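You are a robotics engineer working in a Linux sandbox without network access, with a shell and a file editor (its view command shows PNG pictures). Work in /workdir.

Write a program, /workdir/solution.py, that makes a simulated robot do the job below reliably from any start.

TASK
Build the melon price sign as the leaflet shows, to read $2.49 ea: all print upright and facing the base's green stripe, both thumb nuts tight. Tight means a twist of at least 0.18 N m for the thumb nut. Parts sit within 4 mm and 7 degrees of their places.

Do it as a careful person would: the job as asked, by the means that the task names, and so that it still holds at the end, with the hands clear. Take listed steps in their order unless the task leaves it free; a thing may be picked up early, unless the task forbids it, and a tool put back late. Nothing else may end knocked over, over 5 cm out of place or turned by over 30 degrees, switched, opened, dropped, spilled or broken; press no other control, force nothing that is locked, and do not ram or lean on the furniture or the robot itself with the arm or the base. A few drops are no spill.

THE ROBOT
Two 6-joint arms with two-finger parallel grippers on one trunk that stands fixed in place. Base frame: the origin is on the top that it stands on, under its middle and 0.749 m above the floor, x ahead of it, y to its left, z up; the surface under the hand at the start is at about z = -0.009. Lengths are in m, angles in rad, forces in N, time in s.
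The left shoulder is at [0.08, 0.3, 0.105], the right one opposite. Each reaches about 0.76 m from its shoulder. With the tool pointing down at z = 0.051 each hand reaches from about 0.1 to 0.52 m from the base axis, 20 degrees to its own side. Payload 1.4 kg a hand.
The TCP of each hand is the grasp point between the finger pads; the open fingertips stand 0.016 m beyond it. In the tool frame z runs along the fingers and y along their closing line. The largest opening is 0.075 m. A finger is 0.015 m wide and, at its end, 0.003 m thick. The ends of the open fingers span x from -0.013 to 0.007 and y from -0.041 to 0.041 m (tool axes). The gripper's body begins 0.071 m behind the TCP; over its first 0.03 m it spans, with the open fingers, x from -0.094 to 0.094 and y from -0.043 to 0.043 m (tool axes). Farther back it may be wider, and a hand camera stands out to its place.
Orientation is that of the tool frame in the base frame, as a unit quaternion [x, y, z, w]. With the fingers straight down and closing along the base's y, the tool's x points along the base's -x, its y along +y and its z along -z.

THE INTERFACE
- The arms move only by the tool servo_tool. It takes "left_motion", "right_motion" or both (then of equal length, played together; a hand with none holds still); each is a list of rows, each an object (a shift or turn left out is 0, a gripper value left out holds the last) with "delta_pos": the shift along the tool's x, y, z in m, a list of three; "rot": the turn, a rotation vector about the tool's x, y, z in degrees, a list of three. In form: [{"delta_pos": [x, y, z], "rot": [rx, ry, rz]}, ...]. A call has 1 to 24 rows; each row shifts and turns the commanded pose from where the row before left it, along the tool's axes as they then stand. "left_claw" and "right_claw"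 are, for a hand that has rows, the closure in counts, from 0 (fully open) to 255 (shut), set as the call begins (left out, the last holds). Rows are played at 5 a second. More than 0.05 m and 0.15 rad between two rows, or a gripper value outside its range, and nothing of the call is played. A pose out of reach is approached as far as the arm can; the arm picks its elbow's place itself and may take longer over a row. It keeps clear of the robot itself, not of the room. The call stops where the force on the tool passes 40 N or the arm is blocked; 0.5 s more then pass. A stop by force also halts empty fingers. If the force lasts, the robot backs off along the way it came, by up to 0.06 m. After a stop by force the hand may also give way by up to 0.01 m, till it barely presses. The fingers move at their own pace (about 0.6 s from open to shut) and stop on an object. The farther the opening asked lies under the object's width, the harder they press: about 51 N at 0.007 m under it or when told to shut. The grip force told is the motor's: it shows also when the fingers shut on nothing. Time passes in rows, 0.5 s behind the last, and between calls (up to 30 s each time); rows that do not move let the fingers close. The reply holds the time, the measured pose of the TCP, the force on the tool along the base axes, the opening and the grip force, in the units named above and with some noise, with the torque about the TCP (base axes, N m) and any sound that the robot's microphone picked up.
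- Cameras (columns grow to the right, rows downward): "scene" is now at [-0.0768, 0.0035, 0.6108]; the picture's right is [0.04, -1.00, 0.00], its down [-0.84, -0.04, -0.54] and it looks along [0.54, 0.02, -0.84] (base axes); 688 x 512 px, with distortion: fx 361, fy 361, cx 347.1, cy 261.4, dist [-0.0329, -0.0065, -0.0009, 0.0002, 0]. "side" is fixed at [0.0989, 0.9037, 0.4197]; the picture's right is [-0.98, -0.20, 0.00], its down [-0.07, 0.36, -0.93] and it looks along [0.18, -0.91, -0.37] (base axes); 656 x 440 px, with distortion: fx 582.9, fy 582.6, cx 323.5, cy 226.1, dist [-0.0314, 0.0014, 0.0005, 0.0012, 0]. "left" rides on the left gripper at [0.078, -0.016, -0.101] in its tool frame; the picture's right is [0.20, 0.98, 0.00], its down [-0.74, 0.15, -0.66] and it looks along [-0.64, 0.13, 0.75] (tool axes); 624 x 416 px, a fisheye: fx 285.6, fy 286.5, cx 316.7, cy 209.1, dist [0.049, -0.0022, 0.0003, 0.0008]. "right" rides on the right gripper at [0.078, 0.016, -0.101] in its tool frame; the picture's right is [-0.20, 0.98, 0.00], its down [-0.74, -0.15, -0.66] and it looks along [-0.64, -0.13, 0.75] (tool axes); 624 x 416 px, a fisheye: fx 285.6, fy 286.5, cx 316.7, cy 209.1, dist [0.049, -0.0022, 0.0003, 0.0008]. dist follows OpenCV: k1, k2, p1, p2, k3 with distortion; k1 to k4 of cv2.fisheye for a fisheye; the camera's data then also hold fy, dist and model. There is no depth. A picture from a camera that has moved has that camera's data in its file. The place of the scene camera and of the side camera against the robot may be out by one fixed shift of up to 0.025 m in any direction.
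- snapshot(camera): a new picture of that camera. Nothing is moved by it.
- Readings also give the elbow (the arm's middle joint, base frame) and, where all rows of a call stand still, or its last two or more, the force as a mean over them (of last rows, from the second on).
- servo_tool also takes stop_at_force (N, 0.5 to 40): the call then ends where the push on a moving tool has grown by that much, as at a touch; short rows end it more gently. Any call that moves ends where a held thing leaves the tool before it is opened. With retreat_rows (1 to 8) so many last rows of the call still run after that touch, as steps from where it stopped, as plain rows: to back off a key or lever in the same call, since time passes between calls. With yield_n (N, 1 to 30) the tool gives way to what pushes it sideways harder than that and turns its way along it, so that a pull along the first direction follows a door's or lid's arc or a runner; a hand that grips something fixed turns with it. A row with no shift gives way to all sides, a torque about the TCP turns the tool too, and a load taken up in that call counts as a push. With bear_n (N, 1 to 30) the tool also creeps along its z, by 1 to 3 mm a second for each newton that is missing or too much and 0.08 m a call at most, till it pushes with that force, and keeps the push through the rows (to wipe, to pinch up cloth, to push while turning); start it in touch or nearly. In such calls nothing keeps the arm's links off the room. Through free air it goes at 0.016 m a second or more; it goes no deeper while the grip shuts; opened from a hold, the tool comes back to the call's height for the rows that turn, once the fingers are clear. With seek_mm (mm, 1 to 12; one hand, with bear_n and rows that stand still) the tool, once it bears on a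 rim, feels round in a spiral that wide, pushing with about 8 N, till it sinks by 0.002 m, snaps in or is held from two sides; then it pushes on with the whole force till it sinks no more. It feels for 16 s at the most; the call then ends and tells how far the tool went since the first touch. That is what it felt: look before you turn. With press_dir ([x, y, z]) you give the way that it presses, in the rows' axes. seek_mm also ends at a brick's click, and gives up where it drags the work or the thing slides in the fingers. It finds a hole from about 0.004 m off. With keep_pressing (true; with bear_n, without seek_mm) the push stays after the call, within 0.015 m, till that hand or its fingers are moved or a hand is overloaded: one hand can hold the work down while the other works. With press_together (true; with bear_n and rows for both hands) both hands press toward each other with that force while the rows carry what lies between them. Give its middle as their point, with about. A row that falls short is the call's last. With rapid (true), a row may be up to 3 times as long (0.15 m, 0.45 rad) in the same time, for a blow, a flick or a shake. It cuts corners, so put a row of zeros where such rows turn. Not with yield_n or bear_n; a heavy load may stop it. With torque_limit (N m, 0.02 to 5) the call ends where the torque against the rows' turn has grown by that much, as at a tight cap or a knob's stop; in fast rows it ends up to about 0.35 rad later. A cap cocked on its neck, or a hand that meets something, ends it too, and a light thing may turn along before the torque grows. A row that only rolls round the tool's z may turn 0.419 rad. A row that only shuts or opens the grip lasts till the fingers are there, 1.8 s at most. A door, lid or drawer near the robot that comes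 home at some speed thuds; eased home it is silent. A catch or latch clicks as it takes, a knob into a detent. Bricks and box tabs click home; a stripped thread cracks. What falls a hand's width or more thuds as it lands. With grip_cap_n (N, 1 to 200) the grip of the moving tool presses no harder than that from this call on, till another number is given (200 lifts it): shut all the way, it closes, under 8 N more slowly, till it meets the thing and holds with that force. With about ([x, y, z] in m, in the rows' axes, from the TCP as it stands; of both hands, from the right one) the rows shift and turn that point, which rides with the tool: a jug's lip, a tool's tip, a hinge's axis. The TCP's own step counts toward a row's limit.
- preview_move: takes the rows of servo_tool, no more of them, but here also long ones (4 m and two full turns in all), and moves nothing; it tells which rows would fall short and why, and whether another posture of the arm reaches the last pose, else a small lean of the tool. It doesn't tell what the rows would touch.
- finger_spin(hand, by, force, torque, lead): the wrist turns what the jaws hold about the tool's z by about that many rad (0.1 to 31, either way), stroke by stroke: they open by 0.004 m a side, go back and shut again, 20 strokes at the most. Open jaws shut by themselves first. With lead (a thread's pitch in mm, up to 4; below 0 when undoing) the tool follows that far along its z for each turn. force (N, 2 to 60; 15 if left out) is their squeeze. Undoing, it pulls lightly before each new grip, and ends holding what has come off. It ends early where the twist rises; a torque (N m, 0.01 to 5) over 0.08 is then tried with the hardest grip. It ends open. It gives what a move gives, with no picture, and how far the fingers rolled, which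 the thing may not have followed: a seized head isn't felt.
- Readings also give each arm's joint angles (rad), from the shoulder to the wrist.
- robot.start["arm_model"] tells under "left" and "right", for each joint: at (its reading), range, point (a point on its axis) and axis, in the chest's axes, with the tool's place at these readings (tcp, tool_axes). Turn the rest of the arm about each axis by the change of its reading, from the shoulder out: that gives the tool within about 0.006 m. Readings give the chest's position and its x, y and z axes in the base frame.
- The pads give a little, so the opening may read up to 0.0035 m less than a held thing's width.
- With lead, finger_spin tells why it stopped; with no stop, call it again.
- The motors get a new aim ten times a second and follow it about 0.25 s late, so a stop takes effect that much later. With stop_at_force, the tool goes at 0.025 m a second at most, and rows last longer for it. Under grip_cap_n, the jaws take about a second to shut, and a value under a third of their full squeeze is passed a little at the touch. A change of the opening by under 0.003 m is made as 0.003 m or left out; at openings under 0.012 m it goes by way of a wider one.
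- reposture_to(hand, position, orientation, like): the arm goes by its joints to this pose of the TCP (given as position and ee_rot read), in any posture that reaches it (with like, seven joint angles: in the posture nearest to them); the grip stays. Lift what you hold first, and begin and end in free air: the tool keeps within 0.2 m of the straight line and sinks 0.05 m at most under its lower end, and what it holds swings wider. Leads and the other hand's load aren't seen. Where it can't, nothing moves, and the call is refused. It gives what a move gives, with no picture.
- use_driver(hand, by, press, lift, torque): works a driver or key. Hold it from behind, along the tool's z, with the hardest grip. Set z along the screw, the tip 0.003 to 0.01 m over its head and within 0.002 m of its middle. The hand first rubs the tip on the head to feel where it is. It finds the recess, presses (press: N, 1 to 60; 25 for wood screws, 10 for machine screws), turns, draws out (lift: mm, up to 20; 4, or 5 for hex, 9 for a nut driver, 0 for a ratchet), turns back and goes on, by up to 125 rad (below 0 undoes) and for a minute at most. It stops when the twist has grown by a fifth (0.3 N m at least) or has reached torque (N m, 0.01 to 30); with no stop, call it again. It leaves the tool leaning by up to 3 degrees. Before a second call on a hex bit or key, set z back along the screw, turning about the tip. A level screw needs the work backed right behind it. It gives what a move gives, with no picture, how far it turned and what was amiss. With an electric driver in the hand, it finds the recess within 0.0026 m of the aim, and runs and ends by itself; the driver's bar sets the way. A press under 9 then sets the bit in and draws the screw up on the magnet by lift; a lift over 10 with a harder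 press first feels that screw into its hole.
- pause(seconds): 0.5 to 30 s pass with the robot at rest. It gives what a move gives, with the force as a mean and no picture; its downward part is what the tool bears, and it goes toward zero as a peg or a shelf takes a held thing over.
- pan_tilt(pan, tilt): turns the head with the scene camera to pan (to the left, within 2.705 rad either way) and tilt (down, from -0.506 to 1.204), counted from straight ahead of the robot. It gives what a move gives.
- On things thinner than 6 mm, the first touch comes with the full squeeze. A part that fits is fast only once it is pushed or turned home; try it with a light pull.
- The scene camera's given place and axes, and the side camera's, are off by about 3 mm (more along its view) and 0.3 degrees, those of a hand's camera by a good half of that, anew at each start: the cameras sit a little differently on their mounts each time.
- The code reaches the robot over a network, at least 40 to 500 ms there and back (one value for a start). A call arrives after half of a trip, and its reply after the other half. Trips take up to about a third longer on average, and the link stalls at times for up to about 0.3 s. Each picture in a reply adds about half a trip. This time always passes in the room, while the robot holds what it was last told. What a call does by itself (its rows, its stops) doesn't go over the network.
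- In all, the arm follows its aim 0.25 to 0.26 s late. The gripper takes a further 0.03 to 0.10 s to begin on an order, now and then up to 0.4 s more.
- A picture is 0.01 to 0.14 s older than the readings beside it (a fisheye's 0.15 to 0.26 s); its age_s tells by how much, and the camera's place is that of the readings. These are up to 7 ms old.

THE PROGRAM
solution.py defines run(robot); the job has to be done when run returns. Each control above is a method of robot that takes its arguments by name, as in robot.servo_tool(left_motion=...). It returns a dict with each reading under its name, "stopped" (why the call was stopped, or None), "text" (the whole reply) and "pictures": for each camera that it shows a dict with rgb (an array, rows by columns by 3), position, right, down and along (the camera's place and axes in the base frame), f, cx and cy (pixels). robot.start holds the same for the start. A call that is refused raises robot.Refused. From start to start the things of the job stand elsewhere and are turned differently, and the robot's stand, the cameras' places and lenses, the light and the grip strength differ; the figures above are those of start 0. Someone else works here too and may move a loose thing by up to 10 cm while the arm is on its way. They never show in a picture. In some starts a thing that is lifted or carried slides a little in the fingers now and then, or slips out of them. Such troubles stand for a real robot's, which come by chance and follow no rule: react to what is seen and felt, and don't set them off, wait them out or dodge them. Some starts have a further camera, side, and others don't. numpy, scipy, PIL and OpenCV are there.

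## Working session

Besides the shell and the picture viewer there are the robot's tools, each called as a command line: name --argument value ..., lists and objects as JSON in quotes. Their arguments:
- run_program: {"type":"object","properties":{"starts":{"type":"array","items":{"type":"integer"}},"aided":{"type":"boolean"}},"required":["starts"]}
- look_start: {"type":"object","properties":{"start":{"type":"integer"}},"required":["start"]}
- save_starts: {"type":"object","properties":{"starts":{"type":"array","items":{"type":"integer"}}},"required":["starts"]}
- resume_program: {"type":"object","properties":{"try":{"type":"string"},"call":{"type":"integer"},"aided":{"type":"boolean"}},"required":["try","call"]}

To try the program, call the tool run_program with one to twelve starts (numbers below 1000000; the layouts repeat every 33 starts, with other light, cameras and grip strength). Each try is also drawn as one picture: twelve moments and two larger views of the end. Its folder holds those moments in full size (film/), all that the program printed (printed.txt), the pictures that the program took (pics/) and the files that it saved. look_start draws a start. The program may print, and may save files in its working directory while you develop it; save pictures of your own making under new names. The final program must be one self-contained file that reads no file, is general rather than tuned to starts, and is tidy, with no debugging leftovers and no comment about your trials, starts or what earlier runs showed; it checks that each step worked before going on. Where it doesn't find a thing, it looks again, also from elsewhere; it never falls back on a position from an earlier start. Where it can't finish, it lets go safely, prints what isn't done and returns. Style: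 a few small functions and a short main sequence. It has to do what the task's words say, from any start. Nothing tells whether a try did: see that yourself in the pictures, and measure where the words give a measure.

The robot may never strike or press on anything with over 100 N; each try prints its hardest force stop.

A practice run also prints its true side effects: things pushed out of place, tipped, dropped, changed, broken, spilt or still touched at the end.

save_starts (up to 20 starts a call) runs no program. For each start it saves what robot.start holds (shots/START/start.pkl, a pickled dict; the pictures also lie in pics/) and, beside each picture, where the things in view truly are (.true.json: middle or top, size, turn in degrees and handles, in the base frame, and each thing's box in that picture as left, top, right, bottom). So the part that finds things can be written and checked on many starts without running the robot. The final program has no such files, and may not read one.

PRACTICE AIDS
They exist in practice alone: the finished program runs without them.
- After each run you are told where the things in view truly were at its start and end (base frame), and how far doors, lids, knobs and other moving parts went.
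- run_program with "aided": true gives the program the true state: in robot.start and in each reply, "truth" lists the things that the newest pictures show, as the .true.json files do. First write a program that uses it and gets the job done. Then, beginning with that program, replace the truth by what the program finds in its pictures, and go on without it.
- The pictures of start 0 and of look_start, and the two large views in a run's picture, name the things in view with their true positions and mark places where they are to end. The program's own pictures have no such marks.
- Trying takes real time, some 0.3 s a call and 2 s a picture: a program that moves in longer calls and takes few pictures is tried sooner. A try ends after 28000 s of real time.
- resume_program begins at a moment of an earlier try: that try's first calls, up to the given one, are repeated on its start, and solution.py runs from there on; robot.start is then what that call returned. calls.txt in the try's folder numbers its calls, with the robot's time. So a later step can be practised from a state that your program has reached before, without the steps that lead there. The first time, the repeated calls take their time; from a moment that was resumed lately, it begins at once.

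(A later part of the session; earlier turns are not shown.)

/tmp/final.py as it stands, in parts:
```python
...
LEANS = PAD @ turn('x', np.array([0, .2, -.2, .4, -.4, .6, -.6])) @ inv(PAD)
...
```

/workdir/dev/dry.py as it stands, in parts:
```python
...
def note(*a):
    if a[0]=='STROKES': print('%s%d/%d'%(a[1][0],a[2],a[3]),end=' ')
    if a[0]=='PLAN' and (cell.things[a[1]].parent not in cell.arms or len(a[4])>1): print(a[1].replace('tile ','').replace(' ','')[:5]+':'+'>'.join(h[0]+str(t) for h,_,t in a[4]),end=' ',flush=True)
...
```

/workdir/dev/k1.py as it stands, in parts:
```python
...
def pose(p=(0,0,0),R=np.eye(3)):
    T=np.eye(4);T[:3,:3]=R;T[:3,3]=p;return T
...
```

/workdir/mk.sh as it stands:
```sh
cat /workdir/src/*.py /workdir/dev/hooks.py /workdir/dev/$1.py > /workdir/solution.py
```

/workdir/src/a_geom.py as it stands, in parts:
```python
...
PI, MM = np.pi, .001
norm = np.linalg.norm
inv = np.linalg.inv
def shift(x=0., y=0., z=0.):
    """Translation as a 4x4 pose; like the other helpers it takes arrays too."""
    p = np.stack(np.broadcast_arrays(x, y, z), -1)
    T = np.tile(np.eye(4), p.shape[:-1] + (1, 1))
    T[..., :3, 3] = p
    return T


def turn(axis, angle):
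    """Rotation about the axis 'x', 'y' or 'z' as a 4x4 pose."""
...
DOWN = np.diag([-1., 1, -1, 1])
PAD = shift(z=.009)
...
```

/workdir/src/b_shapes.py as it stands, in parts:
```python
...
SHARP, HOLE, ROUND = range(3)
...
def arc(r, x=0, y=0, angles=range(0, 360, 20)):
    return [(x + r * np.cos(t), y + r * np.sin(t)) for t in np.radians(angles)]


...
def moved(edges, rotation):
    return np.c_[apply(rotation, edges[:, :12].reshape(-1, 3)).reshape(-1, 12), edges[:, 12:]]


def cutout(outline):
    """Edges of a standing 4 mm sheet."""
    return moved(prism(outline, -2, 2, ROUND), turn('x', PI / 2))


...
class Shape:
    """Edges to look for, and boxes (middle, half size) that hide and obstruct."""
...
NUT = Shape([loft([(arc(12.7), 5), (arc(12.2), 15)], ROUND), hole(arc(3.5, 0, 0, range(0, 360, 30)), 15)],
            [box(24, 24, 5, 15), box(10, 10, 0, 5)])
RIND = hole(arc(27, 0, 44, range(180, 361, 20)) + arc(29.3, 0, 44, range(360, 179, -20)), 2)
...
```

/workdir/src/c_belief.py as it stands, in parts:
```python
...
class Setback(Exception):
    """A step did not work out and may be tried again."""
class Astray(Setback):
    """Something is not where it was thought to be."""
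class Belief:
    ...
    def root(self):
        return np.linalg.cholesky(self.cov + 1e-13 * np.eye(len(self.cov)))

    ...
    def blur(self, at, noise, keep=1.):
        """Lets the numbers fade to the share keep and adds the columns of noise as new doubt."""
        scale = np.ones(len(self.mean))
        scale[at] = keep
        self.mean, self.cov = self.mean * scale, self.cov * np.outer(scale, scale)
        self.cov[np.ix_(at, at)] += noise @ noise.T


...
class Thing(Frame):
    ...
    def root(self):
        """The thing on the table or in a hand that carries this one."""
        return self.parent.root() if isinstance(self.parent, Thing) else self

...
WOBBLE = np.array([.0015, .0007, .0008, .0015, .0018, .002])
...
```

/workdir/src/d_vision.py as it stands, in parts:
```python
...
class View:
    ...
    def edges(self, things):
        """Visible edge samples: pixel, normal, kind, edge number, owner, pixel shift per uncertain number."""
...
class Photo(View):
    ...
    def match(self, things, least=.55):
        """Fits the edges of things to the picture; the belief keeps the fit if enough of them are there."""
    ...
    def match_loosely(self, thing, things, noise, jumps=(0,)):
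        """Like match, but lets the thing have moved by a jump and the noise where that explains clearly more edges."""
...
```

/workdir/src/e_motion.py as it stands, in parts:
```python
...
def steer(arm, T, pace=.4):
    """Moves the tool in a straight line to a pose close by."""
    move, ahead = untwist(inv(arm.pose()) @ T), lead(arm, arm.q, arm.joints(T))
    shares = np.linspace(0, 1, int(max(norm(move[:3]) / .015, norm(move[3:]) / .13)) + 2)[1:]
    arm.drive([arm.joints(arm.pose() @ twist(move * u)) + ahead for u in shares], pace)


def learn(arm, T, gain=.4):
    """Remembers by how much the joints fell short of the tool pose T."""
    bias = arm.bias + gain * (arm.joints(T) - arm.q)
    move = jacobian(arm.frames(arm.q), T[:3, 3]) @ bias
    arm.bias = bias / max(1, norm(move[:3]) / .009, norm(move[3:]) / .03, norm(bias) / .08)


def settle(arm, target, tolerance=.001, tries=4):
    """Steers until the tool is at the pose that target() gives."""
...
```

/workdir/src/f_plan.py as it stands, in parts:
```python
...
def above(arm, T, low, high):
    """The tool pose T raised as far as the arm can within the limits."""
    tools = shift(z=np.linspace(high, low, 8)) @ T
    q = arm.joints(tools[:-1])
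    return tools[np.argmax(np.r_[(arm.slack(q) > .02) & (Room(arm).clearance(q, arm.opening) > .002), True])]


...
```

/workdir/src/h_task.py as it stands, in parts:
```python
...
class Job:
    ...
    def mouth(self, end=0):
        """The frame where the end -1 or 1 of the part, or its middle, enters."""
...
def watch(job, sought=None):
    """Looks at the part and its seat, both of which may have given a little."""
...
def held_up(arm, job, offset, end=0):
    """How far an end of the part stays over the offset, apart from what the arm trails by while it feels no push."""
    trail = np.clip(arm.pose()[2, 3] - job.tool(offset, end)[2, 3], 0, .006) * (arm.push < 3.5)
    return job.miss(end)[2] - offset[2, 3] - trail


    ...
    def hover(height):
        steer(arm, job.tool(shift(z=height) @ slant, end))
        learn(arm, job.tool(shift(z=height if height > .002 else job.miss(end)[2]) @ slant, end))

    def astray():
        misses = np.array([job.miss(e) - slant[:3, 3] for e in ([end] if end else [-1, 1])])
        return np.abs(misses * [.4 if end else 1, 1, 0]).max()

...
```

```bash
cd /workdir && ./ed <<'E'
@@ b sub
def box(w, d, low, high, x=0, y=0):
==
def silhouette(edges):
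    """The edges of a dark thing, which show only against what is behind it."""
    return np.c_[edges[:, :12], np.full(len(edges), ROUND), edges[:, 13]]


def box(w, d, low, high, x=0, y=0):
@@ b span
MELON = Shape(
==
STAR = Shape(
==
SLICE = silhouette(cutout([(-12, 0), (12, 0)] + arc(32, 0, 44, np.r_[-68:1:17, 180:249:17])))
MELON = Shape([SLICE, moved(RIND, turn('x', PI / 2))], [box(64, 4, 18, 44), box(24, 4, 0, 18)])
@@ c sub
    def miss(self, q):
==
    def loosen(self, noise):
        self.cell.belief.blur(self.at[6:12], noise)

    def miss(self, q):
@@ d sub
    def match_all(self):
        roots = [thing for thing in self.cell.things.values() if thing.root() is thing]
==
    def match_arm(self):
        """Lets the arm be off by more than usual where that puts a whole picture right."""
        things = list(self.cell.things.values())
        if self.match(things, least=1) < .6 and sum(self.expected.values()) > 60:
            self.match_loosely(self.arm, things, 8 * np.diag(WOBBLE))
        self.expected, self.found = collections.Counter(), collections.Counter()

    def match_all(self):
        self.match_arm()
        roots = [thing for thing in self.cell.things.values() if thing.root() is thing]
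@@ d sub
note('   moved', thing.name, np.array([o[:2] for o in outcomes]).ravel(), 1000 * (belief.mean - prior[0])[thing.at])
==
note('   moved', getattr(thing, 'name', 'ARM'), np.array([o[:2] for o in outcomes]).ravel(), 1000 * (belief.mean - prior[0])[thing.at[:12]][-6:])
@@ f span
    found = [(pinch @ turn('z', flip)
==
    poses, widths, costs = map
==
    found = [(pinch @ turn('z', flip) @ turn('y', tilt) @ DOWN @ inv(PAD), width, cost + 6 * (shape is NUT and tilt < -.7))
             for pinch, width, cost in pinches_of(shape) for flip in (0, PI)
             for tilt in np.radians(np.r_[-45:46:5, 52.5:100:7.5, -52.5:-100:-7.5, 120:241:20])]
@@ h span
    for _ in range(4):
        for _ in range(3):
            hover(.003)
==
def push_home(
==
    def check():
        watch(job)
        if astray() > .0045 or norm((job.mouth() - job.anchor)[:2, 3]) > .007:
            raise Astray(f'the {job.part.name} drags on its seat')

    for _ in range(4):
        for _ in range(3):
            hover(.003)
            if astray() < .0006:
                break
        check()
        if job.unseen > 5:
            raise Astray(f'the {job.part.name} has shifted in the hand')
        if job.miss(end)[2] > .01:
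            raise Setback(f'the {job.part.name} is caught on the way to its seat')
        if astray() < .0008:
            break
    height = min(job.miss(end)[2], .003)
    while job.miss(end)[2] > -min(.003, 1.2 * job.half * abs(job.tip) or 1):
        if held_up(arm, job, shift(z=height) @ slant, end) > (.004 if end else .007):
            return False
        height -= .002
        note('down', height * 1000)
        hover(height)
        check()
    return True


@@ h sub
    watch(job, job.part)
    settle(arm, overhead, .002)
==
    watch(job, job.part)
    job.anchor = job.mouth()
    settle(arm, overhead, .002)
@@ h span
    base = arm.cell.things['base'].pose()
    tool = base @
==
def seat(arm, job):
==
    for drawn in range(5):
        base = arm.cell.things['base'].pose()
        lean = (inv(base) @ job.mouth())[1, 3]
        note('LEAN', lean * 1000)
        if abs(lean) < (.0008 if drawn else .0012):
            break
        tool = shift(*-lean * base[:3, 1]) @ arm.pose()
        steer(arm, shift(z=-.003) @ tool, pace=.15)
        learn(arm, tool)
        watch(job)
    if drawn:
        settle(arm, lambda: job.tool(shift(z=-job.depth)), .0013)


@@ h sub
        if norm(job.miss()[:2]) < .01 and job.miss()[2] < .008:
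            steer(arm, shift(z=.012 - job.miss()[2]) @ arm.pose(), pace=.15)
==
        if norm(job.miss()[:2]) < .025 and job.miss()[2] < .012:
            steer(arm, above(arm, shift(z=-job.miss()[2]) @ arm.pose(), .012, .03), pace=.15)
E
grep -h "cannot be lined" runs/02[3-9]*/printed.txt | sort | uniq -c; grep -n "self.cameras" src/h_task.py; cat dev/dryall.sh; cat dev/dry.py | head -60
```

```text
      1 name panel: the name panel cannot be lined up
      1 nut 2: the nut 2 cannot be lined up
183:        self.cameras, self.chain, self.picks, self.tried, self.relays, self.unseen = [], [], [], [], 0, 0
(python3 dry.py "$1[::2]" > /tmp/dry0.txt 2>&1) & python3 dry.py "$1[1::2]" > /tmp/dry1.txt 2>&1; wait
cat /tmp/dry0.txt /tmp/dry1.txt | grep -o "^[0-9][0-9]* \|!!.*\|.*Error.*" | sed "s/array//g; s/\['fetch', 'plan', 'plan'\]//" | tr '\n' ' ' | sed 's/!!/\n!!/g'
"""Kinematic dry run: ideal arm, no pictures."""
exec(open("/workdir/dev/lib.py").read())
import traceback
os.chdir('/tmp');exec(open('/workdir/dev/hooks.py').read())
class Sim:
    class Refused(Exception): pass
    def __init__(s,n):
        s.start=load(n);s.start['truth']=truth(n);c=Cell(Fake(n));s.T={a.hand:a.aim for a in c.arms};s.w={h:.075 for h in SIDE};s.t=0;s.calls=0;s.q={a.hand:a.q for a in c.arms}
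    def reply(s):
        r=dict(stopped=None,time=s.t,text='');s.calls+=1
        for h in SIDE:
            c=joints_for(h,s.T[h]);q=s.q[h]=np.clip(s.q[h],c-FRICTION*.8,c+FRICTION*.8);k=SIDE[h]
            r.update({h+'_joint angles':[-k*q[0],q[1],0,q[2],q[3],k*q[4]+PI/2,k*q[5]],h+'_position':links(h,q)[-1][:3,3],h+'_grip_width':s.w[h],h+'_wrist_torque':[0.,0,0],h+'_contact_force':[0,0,0]})
        return r
    def pause(s,seconds): s.t+=seconds;return s.reply()
    def servo_tool(s,**k):
        for h in SIDE:
            for r in k.get(h+'_motion',[]):
                assert norm(r['delta_pos'])<=.05 and np.radians(norm(r.get('rot',0)))<=.15,r
                s.T[h]=s.T[h]@twist(np.r_[r['delta_pos'],np.radians(r.get('rot',[0,0,0]))]);s.t+=.2
            if h+'_claw' in k: s.w[h]=.075*(1-k[h+'_claw']/255) or s.width
        s.t+=.7;return s.reply()
class Blind(View):
    def __init__(s,arm): s.arm,s.cell=arm,arm.cell;s.expected=collections.defaultdict(lambda:50);s.found=s.expected;arm.cell.robot.t+=.8
    def share(s,t): return 1
    def lacks(s,t,k=0): return False
    def colours(s,t,p): return np.zeros(p.shape),np.ones(p.shape[:-1],bool)
def find_front(cell,thing): read_face(cell,thing);thing.unread=()
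look=lambda arm,*a,**k:Blind(arm)
_th=close_on
def close_on(arm,part,width): arm.cell.robot.width=width;return _th(arm,part,width)
_sw=swing
def swing(arm,nut,*a,**k): _sw(arm,nut,*a,**k);nut.rest=shift(STUD*MM,0,.154);arm.torque=.5
def find_in_hand(p): pass
def tally(p,t): return [9,9],[9,9]
def push_home(arm,job): steer(arm,job.tool(shift(z=-job.depth)));return True
align_cameras=None
def note(*a):
    if a[0]=='STROKES': print('%s%d/%d'%(a[1][0],a[2],a[3]),end=' ')
    if a[0]=='PLAN' and (cell.things[a[1]].parent not in cell.arms or len(a[4])>1): print(a[1].replace('tile ','').replace(' ','')[:5]+':'+'>'.join(h[0]+str(t) for h,_,t in a[4]),end=' ',flush=True)
for n in eval(sys.argv[1]):
    t=time.time();cell=Cell(Sim(n));cell.read(cell.robot.start);cell.belief.mean+=cell.belief.root()@np.random.default_rng(n+int(os.environ.get('SEED',0))).normal(size=len(cell.belief.mean));from_truth(cell);[a.drive([PARK]) for a in cell.arms];print(n,end=' ')
    for job in jobs_of(cell.things):
        try:
            if job.part.name in('tile $','origin strip'): x=cell.things['base'] if job.part.shape is TILE else job.part;print('view %.1f'%max([v[0] for a in cell.arms for v in (setattr(x,"unread",(-1,1)) or face_views(a,x))]),end=' ')
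            try: fit(cell,job)
            except Setback as e: print('(%s)'%str(e)[:12],end=' ');park_both(cell);fit(cell,job)
        except Setback as e:
            tb=e.__traceback__
            while tb.tb_next: tb=tb.tb_next
            L=tb.tb_frame.f_locals;info=''
            if 'begin' in L: info=[[sorted(set(np.degrees(np.arctan2(L['poses'][np.isfinite(c),2,0],-L['poses'][np.isfinite(c),2,2])).round().astype(int).tolist())) for c in L[k]] for k in('begin','finish')];info=[[x[:1]+x[-1:] for x in y] for y in info]
            if 'path' in L:
                a=L['arm'];g=Room(a).check(np.array([a.q,L['q']]),a.opening,True)[1];info=a.q,L['q'],g.min(1)*1000,g.argmin(1),g.shape[1]
            print('\n   !!',job.part.name,e,info,[f.name for f in traceback.extract_tb(e.__traceback__)[1:]]);b=cell.things['base'];job.part.attach(b,inv(b.pose())@job.seat(),doubt(1,1))
            for a in cell.arms: a.drive([PARK])
    print('sim %d s, cpu %d s'%(cell.robot.t,time.time()-t))
```

```bash
cd /workdir && ./ed <<'E'
@@ h sub
        self.turn, self.tip, self.lean, self.long = 0, 0, LEANS[0], half > .1
==
        self.turn, self.tip, self.lean, self.anchor, self.long = 0, 0, LEANS[0], None, half > .1
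E
cd dev && timeout 500 bash dryall.sh "[1,2,3,4]"; echo; tail -c 300 /tmp/dry0.txt; cd .. && bash mk.sh m3 && python dev/final.py /tmp/final.py && ls runs/*/shots.pkl | head -20; ls runs/*/pics 2>/dev/null | head
```

```text
1  3  2  4  
l180>r-25 post1:r-53>l180>r-35 post1:l-180>r-35 post2:l-35 view 5.1 origi:r-25 namep:r-35 cross:r35 nut1:r25>T nut1:r-25 nut1:r-25 r116/25 nut2:r25>T r123/25 melon:r-30>l-160>r-30 melon:r-30>l-160>r-35 melon:l-160>r-35 start:l-45>r180>l-53 start:l-45>r180>l-68 start:r-180>l-75 sim 1185 s, cpu 108 s
unused: ['_', '__exit__', 'run']
undefined: []
2298 lines; longest 125 ; >125: 0
runs/011_start20/shots.pkl
runs/012_start0/shots.pkl
runs/012_start20/shots.pkl
runs/012_start29/shots.pkl
runs/012_start8/shots.pkl
runs/013_start0/shots.pkl
runs/013_start20/shots.pkl
runs/013_start29/shots.pkl
runs/013_start8/shots.pkl
runs/014_start0/shots.pkl
runs/014_start16/shots.pkl
runs/014_start20/shots.pkl
runs/014_start29/shots.pkl
runs/014_start3/shots.pkl
runs/014_start6/shots.pkl
runs/014_start8/shots.pkl
runs/015_start0/shots.pkl
runs/015_start29/shots.pkl
runs/015_start6/shots.pkl
runs/016_start1/shots.pkl
000_side.png
```

run_program --starts '[161,162,163,164,165,166,167,168,169,179,180,191]'

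```text
start 161: the program ran to its end; ended at 2822 s after 1888 calls; force stops 0; side effects: none; picture: runs/030_start161/film.png
truly, at the start (base frame, m): sign base middle [0.263, -0.046, 0.004], turned 87.0 degrees; nine tile middle [0.236, 0.323, 0.032], turned -76.0 degrees; dollar tile middle [0.249, 0.27, 0.032], turned -76.0 degrees; two tile middle [0.274, 0.165, 0.032], turned -76.0 degrees; each tile middle [0.317, 0.287, 0.064], turned -76.0 degrees; four tile middle [0.329, 0.234, 0.064], turned -76.0 degrees; grooved post middle [0.495, 0.372, 0.08], turned -108.0 degrees; grooved post middle [0.476, 0.315, 0.08], turned -108.0 degrees; origin strip middle [0.145, -0.258, 0.001], turned -99.0 degrees; name panel middle [0.299, -0.33, 0.019], turned -97.0 degrees; cross bar middle [0.506, -0.347, -0.002], turned -147.0 degrees; melon topper middle [0.428, 0.17, 0.029], turned -108.0 degrees; star topper middle [0.454, 0.248, 0.04], turned -108.0 degrees; thumb nut middle [0.406, -0.009, -0.001], turned 93.0 degrees; thumb nut middle [0.503, 0.064, -0.001], turned 96.0 degrees; five tile middle [0.304, 0.339, 0.064], turned -76.0 degrees
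truly, at the end (base frame, m): sign base middle [0.263, -0.046, 0.004], turned 87.0 degrees; nine tile middle [0.266, -0.005, 0.038], turned 87.0 degrees; dollar tile middle [0.259, -0.128, 0.038], turned 87.0 degrees; two tile middle [0.261, -0.087, 0.038], turned 87.0 degrees; each tile middle [0.268, 0.036, 0.038], turned 87.0 degrees; four tile middle [0.263, -0.046, 0.038], turned 87.0 degrees; grooved post middle [0.27, 0.069, 0.08], turned -94.0 degrees; grooved post middle [0.257, -0.161, 0.08], turned 87.0 degrees; origin strip middle [0.263, -0.046, 0.082], turned 87.0 degrees; name panel middle [0.263, -0.046, 0.114], turned 87.0 degrees; cross bar middle [0.263, -0.047, 0.145], turned -92.0 degrees; melon topper middle [0.262, -0.091, 0.164], turned 87.0 degrees; star topper middle [0.265, -0.002, 0.175], turned 89.0 degrees; thumb nut middle [0.257, -0.164, 0.158], turned 11.0 degrees; thumb nut middle [0.27, 0.072, 0.158], turned 122.0 degrees; five tile middle [0.304, 0.339, 0.064], turned -76.0 degrees
The sign is built.

start 162: the program ran to its end; ended at 2864 s after 2243 calls; force stops 0; side effects: none; picture: runs/030_start162/film.png
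truly, at the start (base frame, m): sign base middle [0.265, -0.1, 0.008], turned -109.0 degrees; nine tile middle [0.252, 0.274, 0.036], turned -105.0 degrees; dollar tile middle [0.238, 0.222, 0.036], turned -105.0 degrees; two tile middle [0.211, 0.117, 0.036], turned -105.0 degrees; each tile middle [0.306, 0.204, 0.068], turned -105.0 degrees; four tile middle [0.292, 0.152, 0.068], turned -105.0 degrees; grooved post middle [0.414, 0.292, 0.084], turned -91.0 degrees; grooved post middle [0.413, 0.231, 0.085], turned -90.0 degrees; origin strip middle [0.49, -0.194, 0.005], turned -94.0 degrees; name panel middle [0.318, -0.447, 0.024], turned -88.0 degrees; cross bar middle [0.475, -0.461, 0.002], turned 67.0 degrees; melon topper middle [0.411, 0.08, 0.033], turned -91.0 degrees; star topper middle [0.412, 0.162, 0.045], turned -91.0 degrees; thumb nut middle [0.166, -0.3, 0.004], turned 72.0 degrees; thumb nut middle [0.469, -0.046, 0.004], turned 114.0 degrees; five tile middle [0.32, 0.256, 0.068], turned -105.0 degrees
truly, at the end (base frame, m): sign base middle [0.265, -0.1, 0.008], turned -109.0 degrees; nine tile middle [0.252, -0.138, 0.042], turned -109.0 degrees; dollar tile middle [0.292, -0.022, 0.042], turned -109.0 degrees; two tile middle [0.278, -0.061, 0.042], turned -109.0 degrees; each tile middle [0.239, -0.177, 0.042], turned -109.0 degrees; four tile middle [0.265, -0.1, 0.042], turned -109.0 degrees; grooved post middle [0.227, -0.209, 0.084], turned 70.0 degrees; grooved post middle [0.303, 0.01, 0.084], turned -110.0 degrees; origin strip middle [0.265, -0.1, 0.086], turned -109.0 degrees; name panel middle [0.265, -0.1, 0.119], turned -109.0 degrees; cross bar middle [0.266, -0.099, 0.149], turned 71.0 degrees; melon topper middle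 [0.28, -0.056, 0.168], turned -109.0 degrees; star topper middle [0.252, -0.142, 0.18], turned -109.0 degrees; thumb nut middle [0.226, -0.212, 0.163], turned 120.0 degrees; thumb nut middle [0.304, 0.013, 0.163], turned 44.0 degrees; five tile middle [0.319, 0.256, 0.068], turned -105.0 degrees
post 2: the post 2 does not go in
The sign is built.

start 163: the program ran to its end; ended at 2922 s after 1974 calls; force stops 0; side effects: none; picture: runs/030_start163/film.png
truly, at the start (base frame, m): sign base middle [0.316, -0.021, 0.004], turned -93.0 degrees; nine tile middle [0.276, 0.359, 0.032], turned -96.0 degrees; dollar tile middle [0.271, 0.305, 0.032], turned -96.0 degrees; two tile middle [0.26, 0.197, 0.032], turned -96.0 degrees; each tile middle [0.34, 0.298, 0.064], turned -96.0 degrees; four tile middle [0.335, 0.244, 0.064], turned -96.0 degrees; grooved post middle [0.454, 0.333, 0.08], turned -78.0 degrees; grooved post middle [0.466, 0.274, 0.08], turned -78.0 degrees; origin strip middle [0.098, -0.129, 0.001], turned -72.0 degrees; name panel middle [0.319, -0.333, 0.019], turned -91.0 degrees; cross bar middle [0.426, -0.225, -0.002], turned 104.0 degrees; melon topper middle [0.498, 0.125, 0.029], turned -78.0 degrees; star topper middle [0.481, 0.205, 0.04], turned -78.0 degrees; thumb nut middle [0.125, 0.152, -0.001], turned 82.0 degrees; thumb nut middle [0.235, 0.098, -0.001], turned 8.0 degrees; five tile middle [0.346, 0.352, 0.064], turned -96.0 degrees
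truly, at the end (base frame, m): sign base middle [0.317, -0.021, 0.004], turned -93.0 degrees; nine tile middle [0.314, -0.062, 0.038], turned -93.0 degrees; dollar tile middle [0.321, 0.06, 0.038], turned -93.0 degrees; two tile middle [0.319, 0.02, 0.038], turned -93.0 degrees; each tile middle [0.312, -0.103, 0.038], turned -93.0 degrees; four tile middle [0.316, -0.021, 0.038], turned -93.0 degrees; grooved post middle [0.31, -0.137, 0.08], turned 86.0 degrees; grooved post middle [0.323, 0.094, 0.08], turned -94.0 degrees; origin strip middle [0.317, -0.022, 0.082], turned -93.0 degrees; name panel middle [0.316, -0.022, 0.114], turned -93.0 degrees; cross bar middle [0.317, -0.02, 0.145], turned 87.0 degrees; melon topper middle [0.32, 0.024, 0.164], turned -93.0 degrees; star topper middle [0.315, -0.065, 0.175], turned -93.0 degrees; thumb nut middle [0.31, -0.14, 0.158], turned 45.0 degrees; thumb nut middle [0.323, 0.097, 0.158], turned 14.0 degrees; five tile middle [0.346, 0.352, 0.064], turned -96.0 degrees
The sign is built.

start 164: the program ran to its end; ended at 3526 s after 2058 calls; force stops 0; side effects: none; picture: runs/030_start164/film.png
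truly, at the start (base frame, m): sign base middle [0.274, -0.237, 0.003], turned -88.0 degrees; nine tile middle [0.069, 0.132, 0.031], turned -73.0 degrees; dollar tile middle [0.085, 0.081, 0.031], turned -73.0 degrees; two tile middle [0.116, -0.023, 0.031], turned -73.0 degrees; each tile middle [0.152, 0.101, 0.063], turned -73.0 degrees; four tile middle [0.168, 0.049, 0.063], turned -73.0 degrees; grooved post middle [0.303, 0.181, 0.079], turned -77.0 degrees; grooved post middle [0.317, 0.123, 0.079], turned -77.0 degrees; origin strip middle [0.308, -0.534, 0.008], turned -87.0 degrees; name panel middle [0.358, -0.531, 0.019], turned -87.0 degrees; cross bar middle [0.201, -0.472, -0.003], turned -90.0 degrees; melon topper middle [0.352, -0.025, 0.028], turned -77.0 degrees; star topper middle [0.333, 0.055, 0.04], turned -77.0 degrees; thumb nut middle [0.435, -0.359, -0.001], turned 82.0 degrees; thumb nut middle [0.4, -0.209, -0.001], turned -101.0 degrees; leaflet middle [0.559, -0.086, 0.124], turned -89.0 degrees
truly, at the end (base frame, m): sign base middle [0.274, -0.237, 0.003], turned -88.0 degrees; nine tile middle [0.276, -0.278, 0.037], turned -88.0 degrees; dollar tile middle [0.272, -0.155, 0.037], turned -88.0 degrees; two tile middle [0.273, -0.197, 0.037], turned -88.0 degrees; each tile middle [0.277, -0.319, 0.037], turned -88.0 degrees; four tile middle [0.274, -0.237, 0.037], turned -88.0 degrees; grooved post middle [0.278, -0.353, 0.079], turned 91.0 degrees; grooved post middle [0.27, -0.121, 0.079], turned -89.0 degrees; origin strip middle [0.274, -0.237, 0.081], turned -88.0 degrees; name panel middle [0.274, -0.238, 0.114], turned -88.0 degrees; cross bar middle [0.274, -0.236, 0.144], turned 92.0 degrees; melon topper middle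 [0.274, -0.192, 0.163], turned -88.0 degrees; star topper middle [0.276, -0.281, 0.175], turned -87.0 degrees; thumb nut middle [0.27, -0.118, 0.158], turned 63.0 degrees; thumb nut middle [0.278, -0.356, 0.158], turned 56.0 degrees; five tile middle [0.136, 0.153, 0.063], turned -73.0 degrees
nut 1: the nut 1 is not where it was
The sign is built.

start 165: the program ran to its end; ended at 3031 s after 2001 calls; force stops 0; side effects: none; picture: runs/030_start165/film.png
truly, at the start (base frame, m): sign base middle [0.285, -0.209, 0.006], turned 85.0 degrees; nine tile middle [0.233, 0.194, 0.034], turned -103.0 degrees; dollar tile middle [0.221, 0.141, 0.034], turned -103.0 degrees; two tile middle [0.197, 0.036, 0.034], turned -103.0 degrees; each tile middle [0.289, 0.126, 0.066], turned -103.0 degrees; four tile middle [0.277, 0.073, 0.066], turned -103.0 degrees; grooved post middle [0.487, 0.111, 0.082], turned -106.0 degrees; grooved post middle [0.47, 0.054, 0.082], turned -106.0 degrees; origin strip middle [0.408, -0.569, 0.003], turned -92.0 degrees; name panel middle [0.333, -0.5, 0.022], turned -81.0 degrees; cross bar middle [0.531, -0.526, 0.0], turned 104.0 degrees; melon topper middle [0.428, -0.092, 0.031], turned -106.0 degrees; star topper middle [0.451, -0.014, 0.043], turned -106.0 degrees; thumb nut middle [0.152, -0.409, 0.002], turned -155.0 degrees; thumb nut middle [0.39, -0.243, 0.002], turned 59.0 degrees; five tile middle [0.301, 0.178, 0.066], turned -103.0 degrees
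truly, at the end (base frame, m): sign base middle [0.285, -0.209, 0.006], turned 85.0 degrees; nine tile middle [0.289, -0.168, 0.04], turned 85.0 degrees; dollar tile middle [0.278, -0.29, 0.04], turned 85.0 degrees; two tile middle [0.281, -0.249, 0.04], turned 85.0 degrees; each tile middle [0.292, -0.127, 0.04], turned 85.0 degrees; four tile middle [0.285, -0.209, 0.04], turned 85.0 degrees; grooved post middle [0.295, -0.094, 0.082], turned -95.0 degrees; grooved post middle [0.275, -0.324, 0.082], turned 85.0 degrees; origin strip middle [0.285, -0.209, 0.084], turned 85.0 degrees; name panel middle [0.285, -0.209, 0.117], turned 85.0 degrees; cross bar middle [0.285, -0.21, 0.147], turned -94.0 degrees; melon topper middle [0.282, -0.254, 0.166], turned 86.0 degrees; star topper middle [0.289, -0.165, 0.178], turned 86.0 degrees; thumb nut middle [0.296, -0.091, 0.161], turned -150.0 degrees; thumb nut middle [0.275, -0.327, 0.161], turned -36.0 degrees; five tile middle [0.301, 0.178, 0.066], turned -103.0 degrees
The sign is built.

start 166: the program ran to its end; ended at 2577 s after 1947 calls; force stops 0; side effects: none; picture: runs/030_start166/film.png
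truly, at the start (base frame, m): sign base middle [0.289, 0.038, 0.003], turned -80.0 degrees; nine tile middle [0.203, 0.394, 0.031], turned -95.0 degrees; dollar tile middle [0.199, 0.34, 0.031], turned -95.0 degrees; two tile middle [0.19, 0.232, 0.031], turned -95.0 degrees; each tile middle [0.269, 0.334, 0.063], turned -95.0 degrees; four tile middle [0.264, 0.281, 0.063], turned -95.0 degrees; grooved post middle [0.452, 0.333, 0.079], turned -83.0 degrees; grooved post middle [0.459, 0.273, 0.079], turned -83.0 degrees; origin strip middle [0.427, -0.266, 0.0], turned -94.0 degrees; name panel middle [0.321, -0.28, 0.019], turned -86.0 degrees; cross bar middle [0.483, -0.349, -0.003], turned 92.0 degrees; melon topper middle [0.477, 0.123, 0.028], turned -83.0 degrees; star topper middle [0.467, 0.204, 0.04], turned -83.0 degrees; thumb nut middle [0.192, -0.226, -0.001], turned -101.0 degrees; thumb nut middle [0.416, -0.089, -0.001], turned 27.0 degrees; panel holder middle [0.296, -0.281, -0.002], turned -86.0 degrees
truly, at the end (base frame, m): sign base middle [0.289, 0.038, 0.003], turned -80.0 degrees; nine tile middle [0.296, -0.003, 0.037], turned -80.0 degrees; dollar tile middle [0.274, 0.118, 0.037], turned -80.0 degrees; two tile middle [0.282, 0.078, 0.037], turned -80.0 degrees; each tile middle [0.303, -0.043, 0.037], turned -80.0 degrees; four tile middle [0.289, 0.037, 0.037], turned -80.0 degrees; grooved post middle [0.309, -0.076, 0.079], turned 100.0 degrees; grooved post middle [0.268, 0.152, 0.079], turned -80.0 degrees; origin strip middle [0.289, 0.038, 0.081], turned -80.0 degrees; name panel middle [0.289, 0.038, 0.114], turned -80.0 degrees; cross bar middle [0.29, 0.039, 0.144], turned -79.0 degrees; melon topper middle [0.281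, 0.083, 0.163], turned -79.0 degrees; star topper middle [0.298, -0.006, 0.175], turned -79.0 degrees; thumb nut middle [0.268, 0.155, 0.158], turned -80.0 degrees; thumb nut middle [0.31, -0.079, 0.158], turned -39.0 degrees; five tile middle [0.273, 0.388, 0.063], turned -95.0 degrees
The sign is built.

start 167: the program ran to its end; ended at 2827 s after 2002 calls; force stops 0; side effects: none; picture: runs/030_start167/film.png
truly, at the start (base frame, m): sign base middle [0.339, -0.183, 0.009], turned -81.0 degrees; nine tile middle [0.226, 0.177, 0.037], turned -101.0 degrees; dollar tile middle [0.216, 0.124, 0.037], turned -101.0 degrees; two tile middle [0.195, 0.018, 0.037], turned -101.0 degrees; each tile middle [0.284, 0.11, 0.069], turned -101.0 degrees; four tile middle [0.274, 0.057, 0.069], turned -101.0 degrees; grooved post middle [0.435, 0.137, 0.085], turned -70.0 degrees; grooved post middle [0.456, 0.081, 0.085], turned -70.0 degrees; origin strip middle [0.174, -0.426, 0.006], turned -113.0 degrees; name panel middle [0.373, -0.544, 0.025], turned -81.0 degrees; cross bar middle [0.486, -0.55, 0.003], turned -72.0 degrees; melon topper middle [0.509, -0.061, 0.034], turned -70.0 degrees; star topper middle [0.48, 0.016, 0.046], turned -70.0 degrees; thumb nut middle [0.449, -0.266, 0.005], turned -50.0 degrees; thumb nut middle [0.175, -0.169, 0.005], turned 71.0 degrees; five tile middle [0.295, 0.163, 0.069], turned -101.0 degrees
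truly, at the end (base frame, m): sign base middle [0.339, -0.183, 0.009], turned -81.0 degrees; nine tile middle [0.345, -0.224, 0.043], turned -81.0 degrees; dollar tile middle [0.326, -0.103, 0.043], turned -81.0 degrees; two tile middle [0.332, -0.143, 0.043], turned -81.0 degrees; each tile middle [0.351, -0.264, 0.043], turned -81.0 degrees; four tile middle [0.339, -0.183, 0.043], turned -82.0 degrees; grooved post middle [0.321, -0.069, 0.085], turned -82.0 degrees; grooved post middle [0.356, -0.298, 0.085], turned 98.0 degrees; origin strip middle [0.339, -0.183, 0.087], turned -81.0 degrees; name panel middle [0.339, -0.184, 0.12], turned -81.0 degrees; cross bar middle [0.338, -0.182, 0.15], turned 99.0 degrees; melon topper middle [0.331, -0.138, 0.169], turned -81.0 degrees; star topper middle [0.343, -0.227, 0.181], turned -81.0 degrees; thumb nut middle [0.357, -0.301, 0.164], turned -161.0 degrees; thumb nut middle [0.32, -0.066, 0.164], turned 91.0 degrees; five tile middle [0.295, 0.163, 0.069], turned -101.0 degrees
cross bar: the cross bar is not where it was
The sign is built.

start 168: the program ran to its end; ended at 3522 s after 2622 calls; force stops 0; side effects: none; picture: runs/030_start168/film.png
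truly, at the start (base frame, m): sign base middle [0.276, -0.22, 0.006], turned 91.0 degrees; nine tile middle [0.227, 0.191, 0.034], turned -120.0 degrees; dollar tile middle [0.2, 0.144, 0.034], turned -120.0 degrees; two tile middle [0.146, 0.051, 0.034], turned -120.0 degrees; each tile middle [0.261, 0.109, 0.066], turned -120.0 degrees; four tile middle [0.234, 0.063, 0.066], turned -120.0 degrees; grooved post middle [0.446, 0.143, 0.082], turned -89.0 degrees; grooved post middle [0.447, 0.083, 0.082], turned -89.0 degrees; origin strip middle [0.267, -0.547, 0.011], turned -78.0 degrees; name panel middle [0.315, -0.536, 0.022], turned -78.0 degrees; cross bar middle [0.454, -0.468, 0.0], turned -100.0 degrees; melon topper middle [0.45, -0.069, 0.031], turned -89.0 degrees; star topper middle [0.448, 0.013, 0.043], turned -89.0 degrees; thumb nut middle [0.152, -0.308, 0.002], turned -6.0 degrees; thumb nut middle [0.413, -0.283, 0.002], turned -146.0 degrees; five tile middle [0.288, 0.156, 0.066], turned -120.0 degrees
truly, at the end (base frame, m): sign base middle [0.276, -0.22, 0.006], turned 91.0 degrees; nine tile middle [0.275, -0.179, 0.04], turned 91.0 degrees; dollar tile middle [0.277, -0.301, 0.04], turned 91.0 degrees; two tile middle [0.275, -0.261, 0.04], turned 91.0 degrees; each tile middle [0.274, -0.138, 0.04], turned 91.0 degrees; four tile middle [0.276, -0.22, 0.04], turned 91.0 degrees; grooved post middle [0.274, -0.104, 0.082], turned -90.0 degrees; grooved post middle [0.278, -0.336, 0.082], turned 90.0 degrees; origin strip middle [0.276, -0.219, 0.084], turned 91.0 degrees; name panel middle [0.276, -0.22, 0.117], turned 91.0 degrees; cross bar middle [0.275, -0.219, 0.147], turned 91.0 degrees; melon topper middle [0.275, -0.264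, 0.166], turned 91.0 degrees; star topper middle [0.274, -0.174, 0.178], turned 91.0 degrees; thumb nut middle [0.274, -0.101, 0.161], turned 122.0 degrees; thumb nut middle [0.278, -0.339, 0.161], turned 154.0 degrees; five tile middle [0.288, 0.156, 0.066], turned -120.0 degrees
cross bar: the cross bar is not where it was
cross bar: the cross bar is not where it was
nut 1: the nut 1 is not where it was
star topper: the star topper drags on its seat
The sign is built.

start 169: the program ran to its end; ended at 2839 s after 2168 calls; force stops 0; side effects: none; picture: runs/030_start169/film.png
truly, at the start (base frame, m): sign base middle [0.192, -0.231, 0.005], turned 98.0 degrees; nine tile middle [0.171, 0.14, 0.033], turned -71.0 degrees; dollar tile middle [0.189, 0.089, 0.033], turned -71.0 degrees; two tile middle [0.225, -0.013, 0.033], turned -71.0 degrees; each tile middle [0.255, 0.112, 0.065], turned -71.0 degrees; four tile middle [0.273, 0.061, 0.065], turned -71.0 degrees; grooved post middle [0.393, 0.127, 0.081], turned -92.0 degrees; grooved post middle [0.391, 0.067, 0.081], turned -92.0 degrees; origin strip middle [0.137, -0.466, 0.002], turned 97.0 degrees; name panel middle [0.349, -0.516, 0.02], turned -86.0 degrees; cross bar middle [0.458, -0.521, -0.001], turned 116.0 degrees; melon topper middle [0.384, -0.085, 0.03], turned -92.0 degrees; star topper middle [0.388, -0.003, 0.041], turned -92.0 degrees; thumb nut middle [0.513, 0.12, 0.0], turned 76.0 degrees; thumb nut middle [0.292, -0.376, 0.0], turned -11.0 degrees; five tile middle [0.237, 0.163, 0.065], turned -71.0 degrees
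truly, at the end (base frame, m): sign base middle [0.192, -0.231, 0.005], turned 98.0 degrees; nine tile middle [0.186, -0.19, 0.039], turned 99.0 degrees; dollar tile middle [0.204, -0.312, 0.039], turned 98.0 degrees; two tile middle [0.198, -0.271, 0.039], turned 98.0 degrees; each tile middle [0.18, -0.15, 0.039], turned 99.0 degrees; four tile middle [0.192, -0.232, 0.039], turned 98.0 degrees; grooved post middle [0.175, -0.117, 0.081], turned -83.0 degrees; grooved post middle [0.209, -0.346, 0.081], turned 98.0 degrees; origin strip middle [0.191, -0.231, 0.083], turned 98.0 degrees; name panel middle [0.192, -0.231, 0.115], turned 98.0 degrees; cross bar middle [0.191, -0.23, 0.146], turned -82.0 degrees; melon topper middle [0.197, -0.275, 0.165], turned 99.0 degrees; star topper middle [0.184, -0.186, 0.176], turned 98.0 degrees; thumb nut middle [0.174, -0.114, 0.159], turned 35.0 degrees; thumb nut middle [0.209, -0.349, 0.159], turned -117.0 degrees; five tile middle [0.237, 0.163, 0.065], turned -71.0 degrees
cross bar: stopped in row 5 (right hand): the held thing left the tool; the commanded pose is now the measured one
The sign is built.

start 179: the program ran to its end; ended at 3415 s after 2268 calls; force stops 0; side effects: none; picture: runs/030_start179/film.png
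truly, at the start (base frame, m): sign base middle [0.213, -0.231, 0.012], turned 74.0 degrees; nine tile middle [0.142, 0.154, 0.04], turned -70.0 degrees; dollar tile middle [0.16, 0.103, 0.04], turned -70.0 degrees; two tile middle [0.197, 0.001, 0.04], turned -70.0 degrees; each tile middle [0.226, 0.127, 0.072], turned -70.0 degrees; four tile middle [0.244, 0.076, 0.072], turned -70.0 degrees; grooved post middle [0.419, 0.146, 0.088], turned -89.0 degrees; grooved post middle [0.42, 0.086, 0.088], turned -89.0 degrees; origin strip middle [0.461, -0.357, 0.009], turned 101.0 degrees; name panel middle [0.245, -0.514, 0.027], turned -87.0 degrees; cross bar middle [0.477, -0.616, 0.006], turned 123.0 degrees; melon topper middle [0.422, -0.066, 0.037], turned -89.0 degrees; star topper middle [0.421, 0.016, 0.048], turned -89.0 degrees; thumb nut middle [0.402, -0.36, 0.007], turned 94.0 degrees; thumb nut middle [0.506, -0.038, 0.007], turned 21.0 degrees; five tile middle [0.208, 0.178, 0.072], turned -70.0 degrees
truly, at the end (base frame, m): sign base middle [0.283, -0.184, 0.012], turned 74.0 degrees; nine tile middle [0.295, -0.144, 0.046], turned 74.0 degrees; dollar tile middle [0.26, -0.262, 0.046], turned 73.0 degrees; two tile middle [0.272, -0.223, 0.046], turned 73.0 degrees; each tile middle [0.306, -0.105, 0.046], turned 74.0 degrees; four tile middle [0.283, -0.184, 0.046], turned 73.0 degrees; grooved post middle [0.315, -0.073, 0.088], turned -106.0 degrees; grooved post middle [0.25, -0.295, 0.088], turned 73.0 degrees; origin strip middle [0.283, -0.184, 0.09], turned 74.0 degrees; name panel middle [0.283, -0.184, 0.122], turned 74.0 degrees; cross bar middle [0.283, -0.183, 0.153], turned -106.0 degrees; melon topper middle [0.271, -0.227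, 0.172], turned 75.0 degrees; star topper middle [0.297, -0.14, 0.183], turned 74.0 degrees; thumb nut middle [0.25, -0.297, 0.166], turned 168.0 degrees; thumb nut middle [0.316, -0.07, 0.166], turned 24.0 degrees; five tile middle [0.208, 0.178, 0.072], turned -70.0 degrees
tile $: the base is not where it was
The sign is built.

start 180: the program ran to its end; ended at 1575 s after 1043 calls; force stops 0; side effects: none; picture: runs/030_start180/film.png
truly, at the start (base frame, m): sign base middle [0.293, 0.004, 0.007], turned -79.0 degrees; nine tile middle [0.202, 0.407, 0.035], turned -95.0 degrees; dollar tile middle [0.197, 0.353, 0.035], turned -95.0 degrees; two tile middle [0.188, 0.246, 0.035], turned -95.0 degrees; each tile middle [0.267, 0.347, 0.067], turned -95.0 degrees; four tile middle [0.262, 0.294, 0.067], turned -95.0 degrees; grooved post middle [0.353, 0.387, 0.083], turned -82.0 degrees; grooved post middle [0.362, 0.327, 0.083], turned -82.0 degrees; origin strip middle [0.614, -0.246, 0.004], turned 82.0 degrees; name panel middle [0.369, -0.296, 0.022], turned -74.0 degrees; cross bar middle [0.155, -0.115, 0.001], turned -88.0 degrees; melon topper middle [0.384, 0.177, 0.032], turned -82.0 degrees; star topper middle [0.372, 0.258, 0.043], turned -82.0 degrees; thumb nut middle [0.236, 0.172, 0.002], turned -156.0 degrees; thumb nut middle [0.116, 0.117, 0.002], turned 86.0 degrees; panel holder middle [0.345, -0.303, 0.002], turned -74.0 degrees
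truly, at the end (base frame, m): sign base middle [0.293, 0.004, 0.007], turned -79.0 degrees; nine tile middle [0.301, -0.037, 0.041], turned -78.0 degrees; dollar tile middle [0.277, 0.084, 0.041], turned -79.0 degrees; two tile middle [0.285, 0.044, 0.041], turned -78.0 degrees; each tile middle [0.309, -0.077, 0.041], turned -79.0 degrees; four tile middle [0.293, 0.004, 0.041], turned -79.0 degrees; grooved post middle [0.316, -0.11, 0.083], turned 101.0 degrees; grooved post middle [0.27, 0.117, 0.083], turned -79.0 degrees; origin strip middle [0.632, -0.247, -0.003], turned 83.0 degrees; name panel middle [0.369, -0.296, 0.022], turned -74.0 degrees; cross bar middle [0.155, -0.115, 0.001], turned -88.0 degrees; melon topper middle [0.384, 0.177, 0.032], turned -82.0 degrees; star topper middle [0.372, 0.258, 0.043], turned -82.0 degrees; thumb nut middle [0.236, 0.172, 0.002], turned -156.0 degrees; thumb nut middle [0.116, 0.117, 0.002], turned 86.0 degrees; three tile middle [0.258, 0.24, 0.067], turned -95.0 degrees
origin strip: the right arm is held back
origin strip: the right arm is held back
origin strip: the right arm is held back
origin strip: the origin strip is not where it was
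origin strip: no grasp for the origin strip
origin strip: no grasp for the origin strip
origin strip: no grasp for the origin strip
origin strip: no grasp for the origin strip
origin strip: no grasp for the origin strip
origin strip: no grasp for the origin strip
Not done (no grasp for the origin strip): origin strip, name panel, cross bar, nut 1, nut 2, star topper, melon topper

start 191: the program ran to its end; ended at 3232 s after 1958 calls; force stops 0; side effects: none; picture: runs/030_start191/film.png
truly, at the start (base frame, m): sign base middle [0.308, 0.0, 0.011], turned -90.0 degrees; nine tile middle [0.239, 0.406, 0.039], turned -104.0 degrees; dollar tile middle [0.225, 0.354, 0.039], turned -104.0 degrees; two tile middle [0.199, 0.249, 0.039], turned -104.0 degrees; each tile middle [0.293, 0.337, 0.071], turned -104.0 degrees; four tile middle [0.28, 0.285, 0.071], turned -104.0 degrees; grooved post middle [0.469, 0.302, 0.087], turned -90.0 degrees; grooved post middle [0.468, 0.242, 0.087], turned -90.0 degrees; origin strip middle [0.509, -0.227, 0.008], turned 76.0 degrees; name panel middle [0.308, -0.289, 0.026], turned -80.0 degrees; cross bar middle [0.426, -0.292, 0.005], turned -87.0 degrees; melon topper middle [0.467, 0.09, 0.036], turned -90.0 degrees; star topper middle [0.468, 0.172, 0.047], turned -90.0 degrees; thumb nut middle [0.101, 0.041, 0.006], turned 7.0 degrees; thumb nut middle [0.16, 0.049, 0.006], turned -133.0 degrees; five tile middle [0.306, 0.389, 0.071], turned -104.0 degrees
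truly, at the end (base frame, m): sign base middle [0.308, 0.0, 0.011], turned -90.0 degrees; nine tile middle [0.307, -0.041, 0.045], turned -90.0 degrees; dollar tile middle [0.308, 0.082, 0.045], turned -90.0 degrees; two tile middle [0.308, 0.041, 0.045], turned -90.0 degrees; each tile middle [0.307, -0.082, 0.045], turned -90.0 degrees; four tile middle [0.308, 0.0, 0.045], turned -90.0 degrees; grooved post middle [0.307, -0.116, 0.087], turned 89.0 degrees; grooved post middle [0.308, 0.116, 0.087], turned -91.0 degrees; origin strip middle [0.308, -0.001, 0.089], turned -90.0 degrees; name panel middle [0.307, 0.0, 0.121], turned -90.0 degrees; cross bar middle [0.309, 0.0, 0.152], turned -90.0 degrees; melon topper middle [0.309, 0.045, 0.171], turned -90.0 degrees; star topper middle [0.308, -0.045, 0.182], turned -90.0 degrees; thumb nut middle [0.307, -0.119, 0.165], turned -87.0 degrees; thumb nut middle [0.308, 0.119, 0.165], turned -108.0 degrees; five tile middle [0.306, 0.389, 0.071], turned -104.0 degrees
The sign is built.
```

```bash
cd /workdir && cp -r src /tmp/src030; awk '/SITS/{n++} n>=7' runs/030_start180/log.txt | grep -v "moved leaflet" | sed 's/  */ /g' | cut -c1-170 | head -70; ls runs/030_start180; grep -c "moved ARM" runs/030*/log.txt
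```

```text
 864 SITS [ -0.2 -0.4 -19.1] [ -0.2 -0.3 -19.1]
 877 pic 216 r [0.1 0.3 0. ] leaflet:1/13
 877 FACE origin strip 1.00 5.34 0.99
 877 ink 0.04 -0.04
 877 PLAN origin strip call 726 [('right', [-0.045, 0.011], -20)] 1.18
 885 moved panel holder [13.1 34.1 8. 34.6] [-0.4 6.6 0. -0. -0. 12.4]
 885 moved origin strip [17.1 24.7 4.6 22.5] [-2.7 -7. 0. -1.4 0.1 -3.6]
 885 pic 217 r [ 0.5 -0.8 1.1] 
 888 SETBACK the right arm is held back
 893 PLAN origin strip call 734 [('right', [-0.045, 0.011], 0), ('left', [0.045, 0.011], 120), ('right', [-0.045, 0.011], -25)] 4.03
 902 pic 218 r [-0.7 0.3 0.1] 
 907 pic 219 r [-0.8 0.6 -0.9] 
 912 pic 220 r [-0.2 -0.1 -0. ] instrip:12/24
 917 pic 221 r [-0.5 -0.2 -0.3] instrip:12/25
 922 GRIP 0.00
 927 SETBACK the right arm is held back
 930 PLAN origin strip call 764 [('right', [0.085, 0.012], 20), ('left', [-0.045, 0.008], -98), ('right', [0.045, 0.011], -20)] 6.93
 942 pic 222 r [ 0.3 -0.2 1.1] leaflet:3/7 base:2/4
 945 SETBACK the right arm is held back
1024 choose base 2 [92.8 92.6 0. ]
1024 choose tile holder 3 [91. 91. 0.]
1024 choose post holder 3 [85. 84.8 0. ]
1024 choose panel holder 3 [93.8 93.8 0. ]
1024 choose leaflet 7 [81.7 81.4 61.3 0. ]
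1024 ends origin strip -2.00 221.67 219.17
1024 choose origin strip 3 [91.3 91. 79.8 0. ]
1024 choose cross bar 2 [94.5 94.5 0. ]
1024 choose nut 1 2 [87.6 87.6 0. ]
1024 choose nut 2 2 [86.6 85.9 0. ]
1059 moved origin strip [15.2 35.9 13.5 33.8] [ -2.1 -12.4 0.1 -0. 0.1 7.4]
1059 pic 239 r [ 0.6 0.5 -0.1] 
1059 FACE origin strip 1.00 6.29 0.81
1059 ink -0.02 0.00
1059 PLAN origin strip call 826 [('right', [-0.045, 0.015], -25)] 1.09
1067 pic 240 r [-1.4 -0.7 -0.2] instrip:7/22
1067 SETBACK the origin strip is not where it was
1144 choose base 2 [92.1 92.1 0. ]
1144 choose tile holder 3 [90.9 90.8 0. ]
1144 choose post holder 3 [84.6 84.4 0. ]
1144 choose panel holder 3 [93.1 92.9 0. ]
1144 choose leaflet 7 [73.1 72.7 61.9 0. ]
1144 choose cross bar 2 [94.8 94.8 0. ]
1144 choose nut 1 2 [88.5 87.7 0. ]
1144 choose nut 2 2 [87.2 86.6 0. ]
1144 ends origin strip 3.00 220.57 217.28
1144 ends origin strip 3.00 168.11 166.00
1144 ends origin strip 4.00 211.13 207.22
1144 ends origin strip -2.00 211.64 209.58
1144 ends origin strip 8.00 219.45 206.60
1144 choose origin strip 8 [96.7 96.3 93.9 91.1 90.6 65.7]
1180 pic 257 l [-0.4 0.8 -0. ] 
1184 pic 258 l [-0.3 0.3 -0. ] leaflet:0/4
1194 pic 259 r [ 0.2 -1.3 -0.3] 
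1203 pic 260 r [-0.2 2.1 -0.8] 
1207 ends origin strip 45.00 127.00 98.00
1207 ends origin strip 30.00 194.85 162.29
1207 ends origin strip -15.00 164.27 152.81
1207 ends origin strip 7.00 219.60 208.62
1207 ends origin strip 45.00 137.00 101.00
1207 ends origin strip 18.00 199.22 185.01
1207 ends origin strip -15.00 164.35 153.01
1207 ends origin strip 8.00 219.24 206.25
1207 ends origin strip 38.00 140.40 110.00
1207 ends origin strip 18.00 196.91 185.23
1207 ends origin strip -15.00 165.27 153.90
1207 ends origin strip 8.00 219.33 206.46
1207 ends origin strip 29.00 140.96 118.00
1207 ends origin strip 19.00 198.60 184.23
1207 ends origin strip -17.00 164.57 151.41
1207 ends origin strip 8.00 219.28 206.30
calls.txt
film
film.png
log.txt
pics
printed.txt
shots.pkl
solution.py
start.pkl
runs/030_start161/log.txt:1
runs/030_start162/log.txt:0
runs/030_start163/log.txt:0
runs/030_start164/log.txt:0
runs/030_start165/log.txt:0
runs/030_start166/log.txt:0
runs/030_start167/log.txt:1
runs/030_start168/log.txt:5
runs/030_start169/log.txt:2
runs/030_start179/log.txt:0
runs/030_start180/log.txt:0
runs/030_start191/log.txt:0
```

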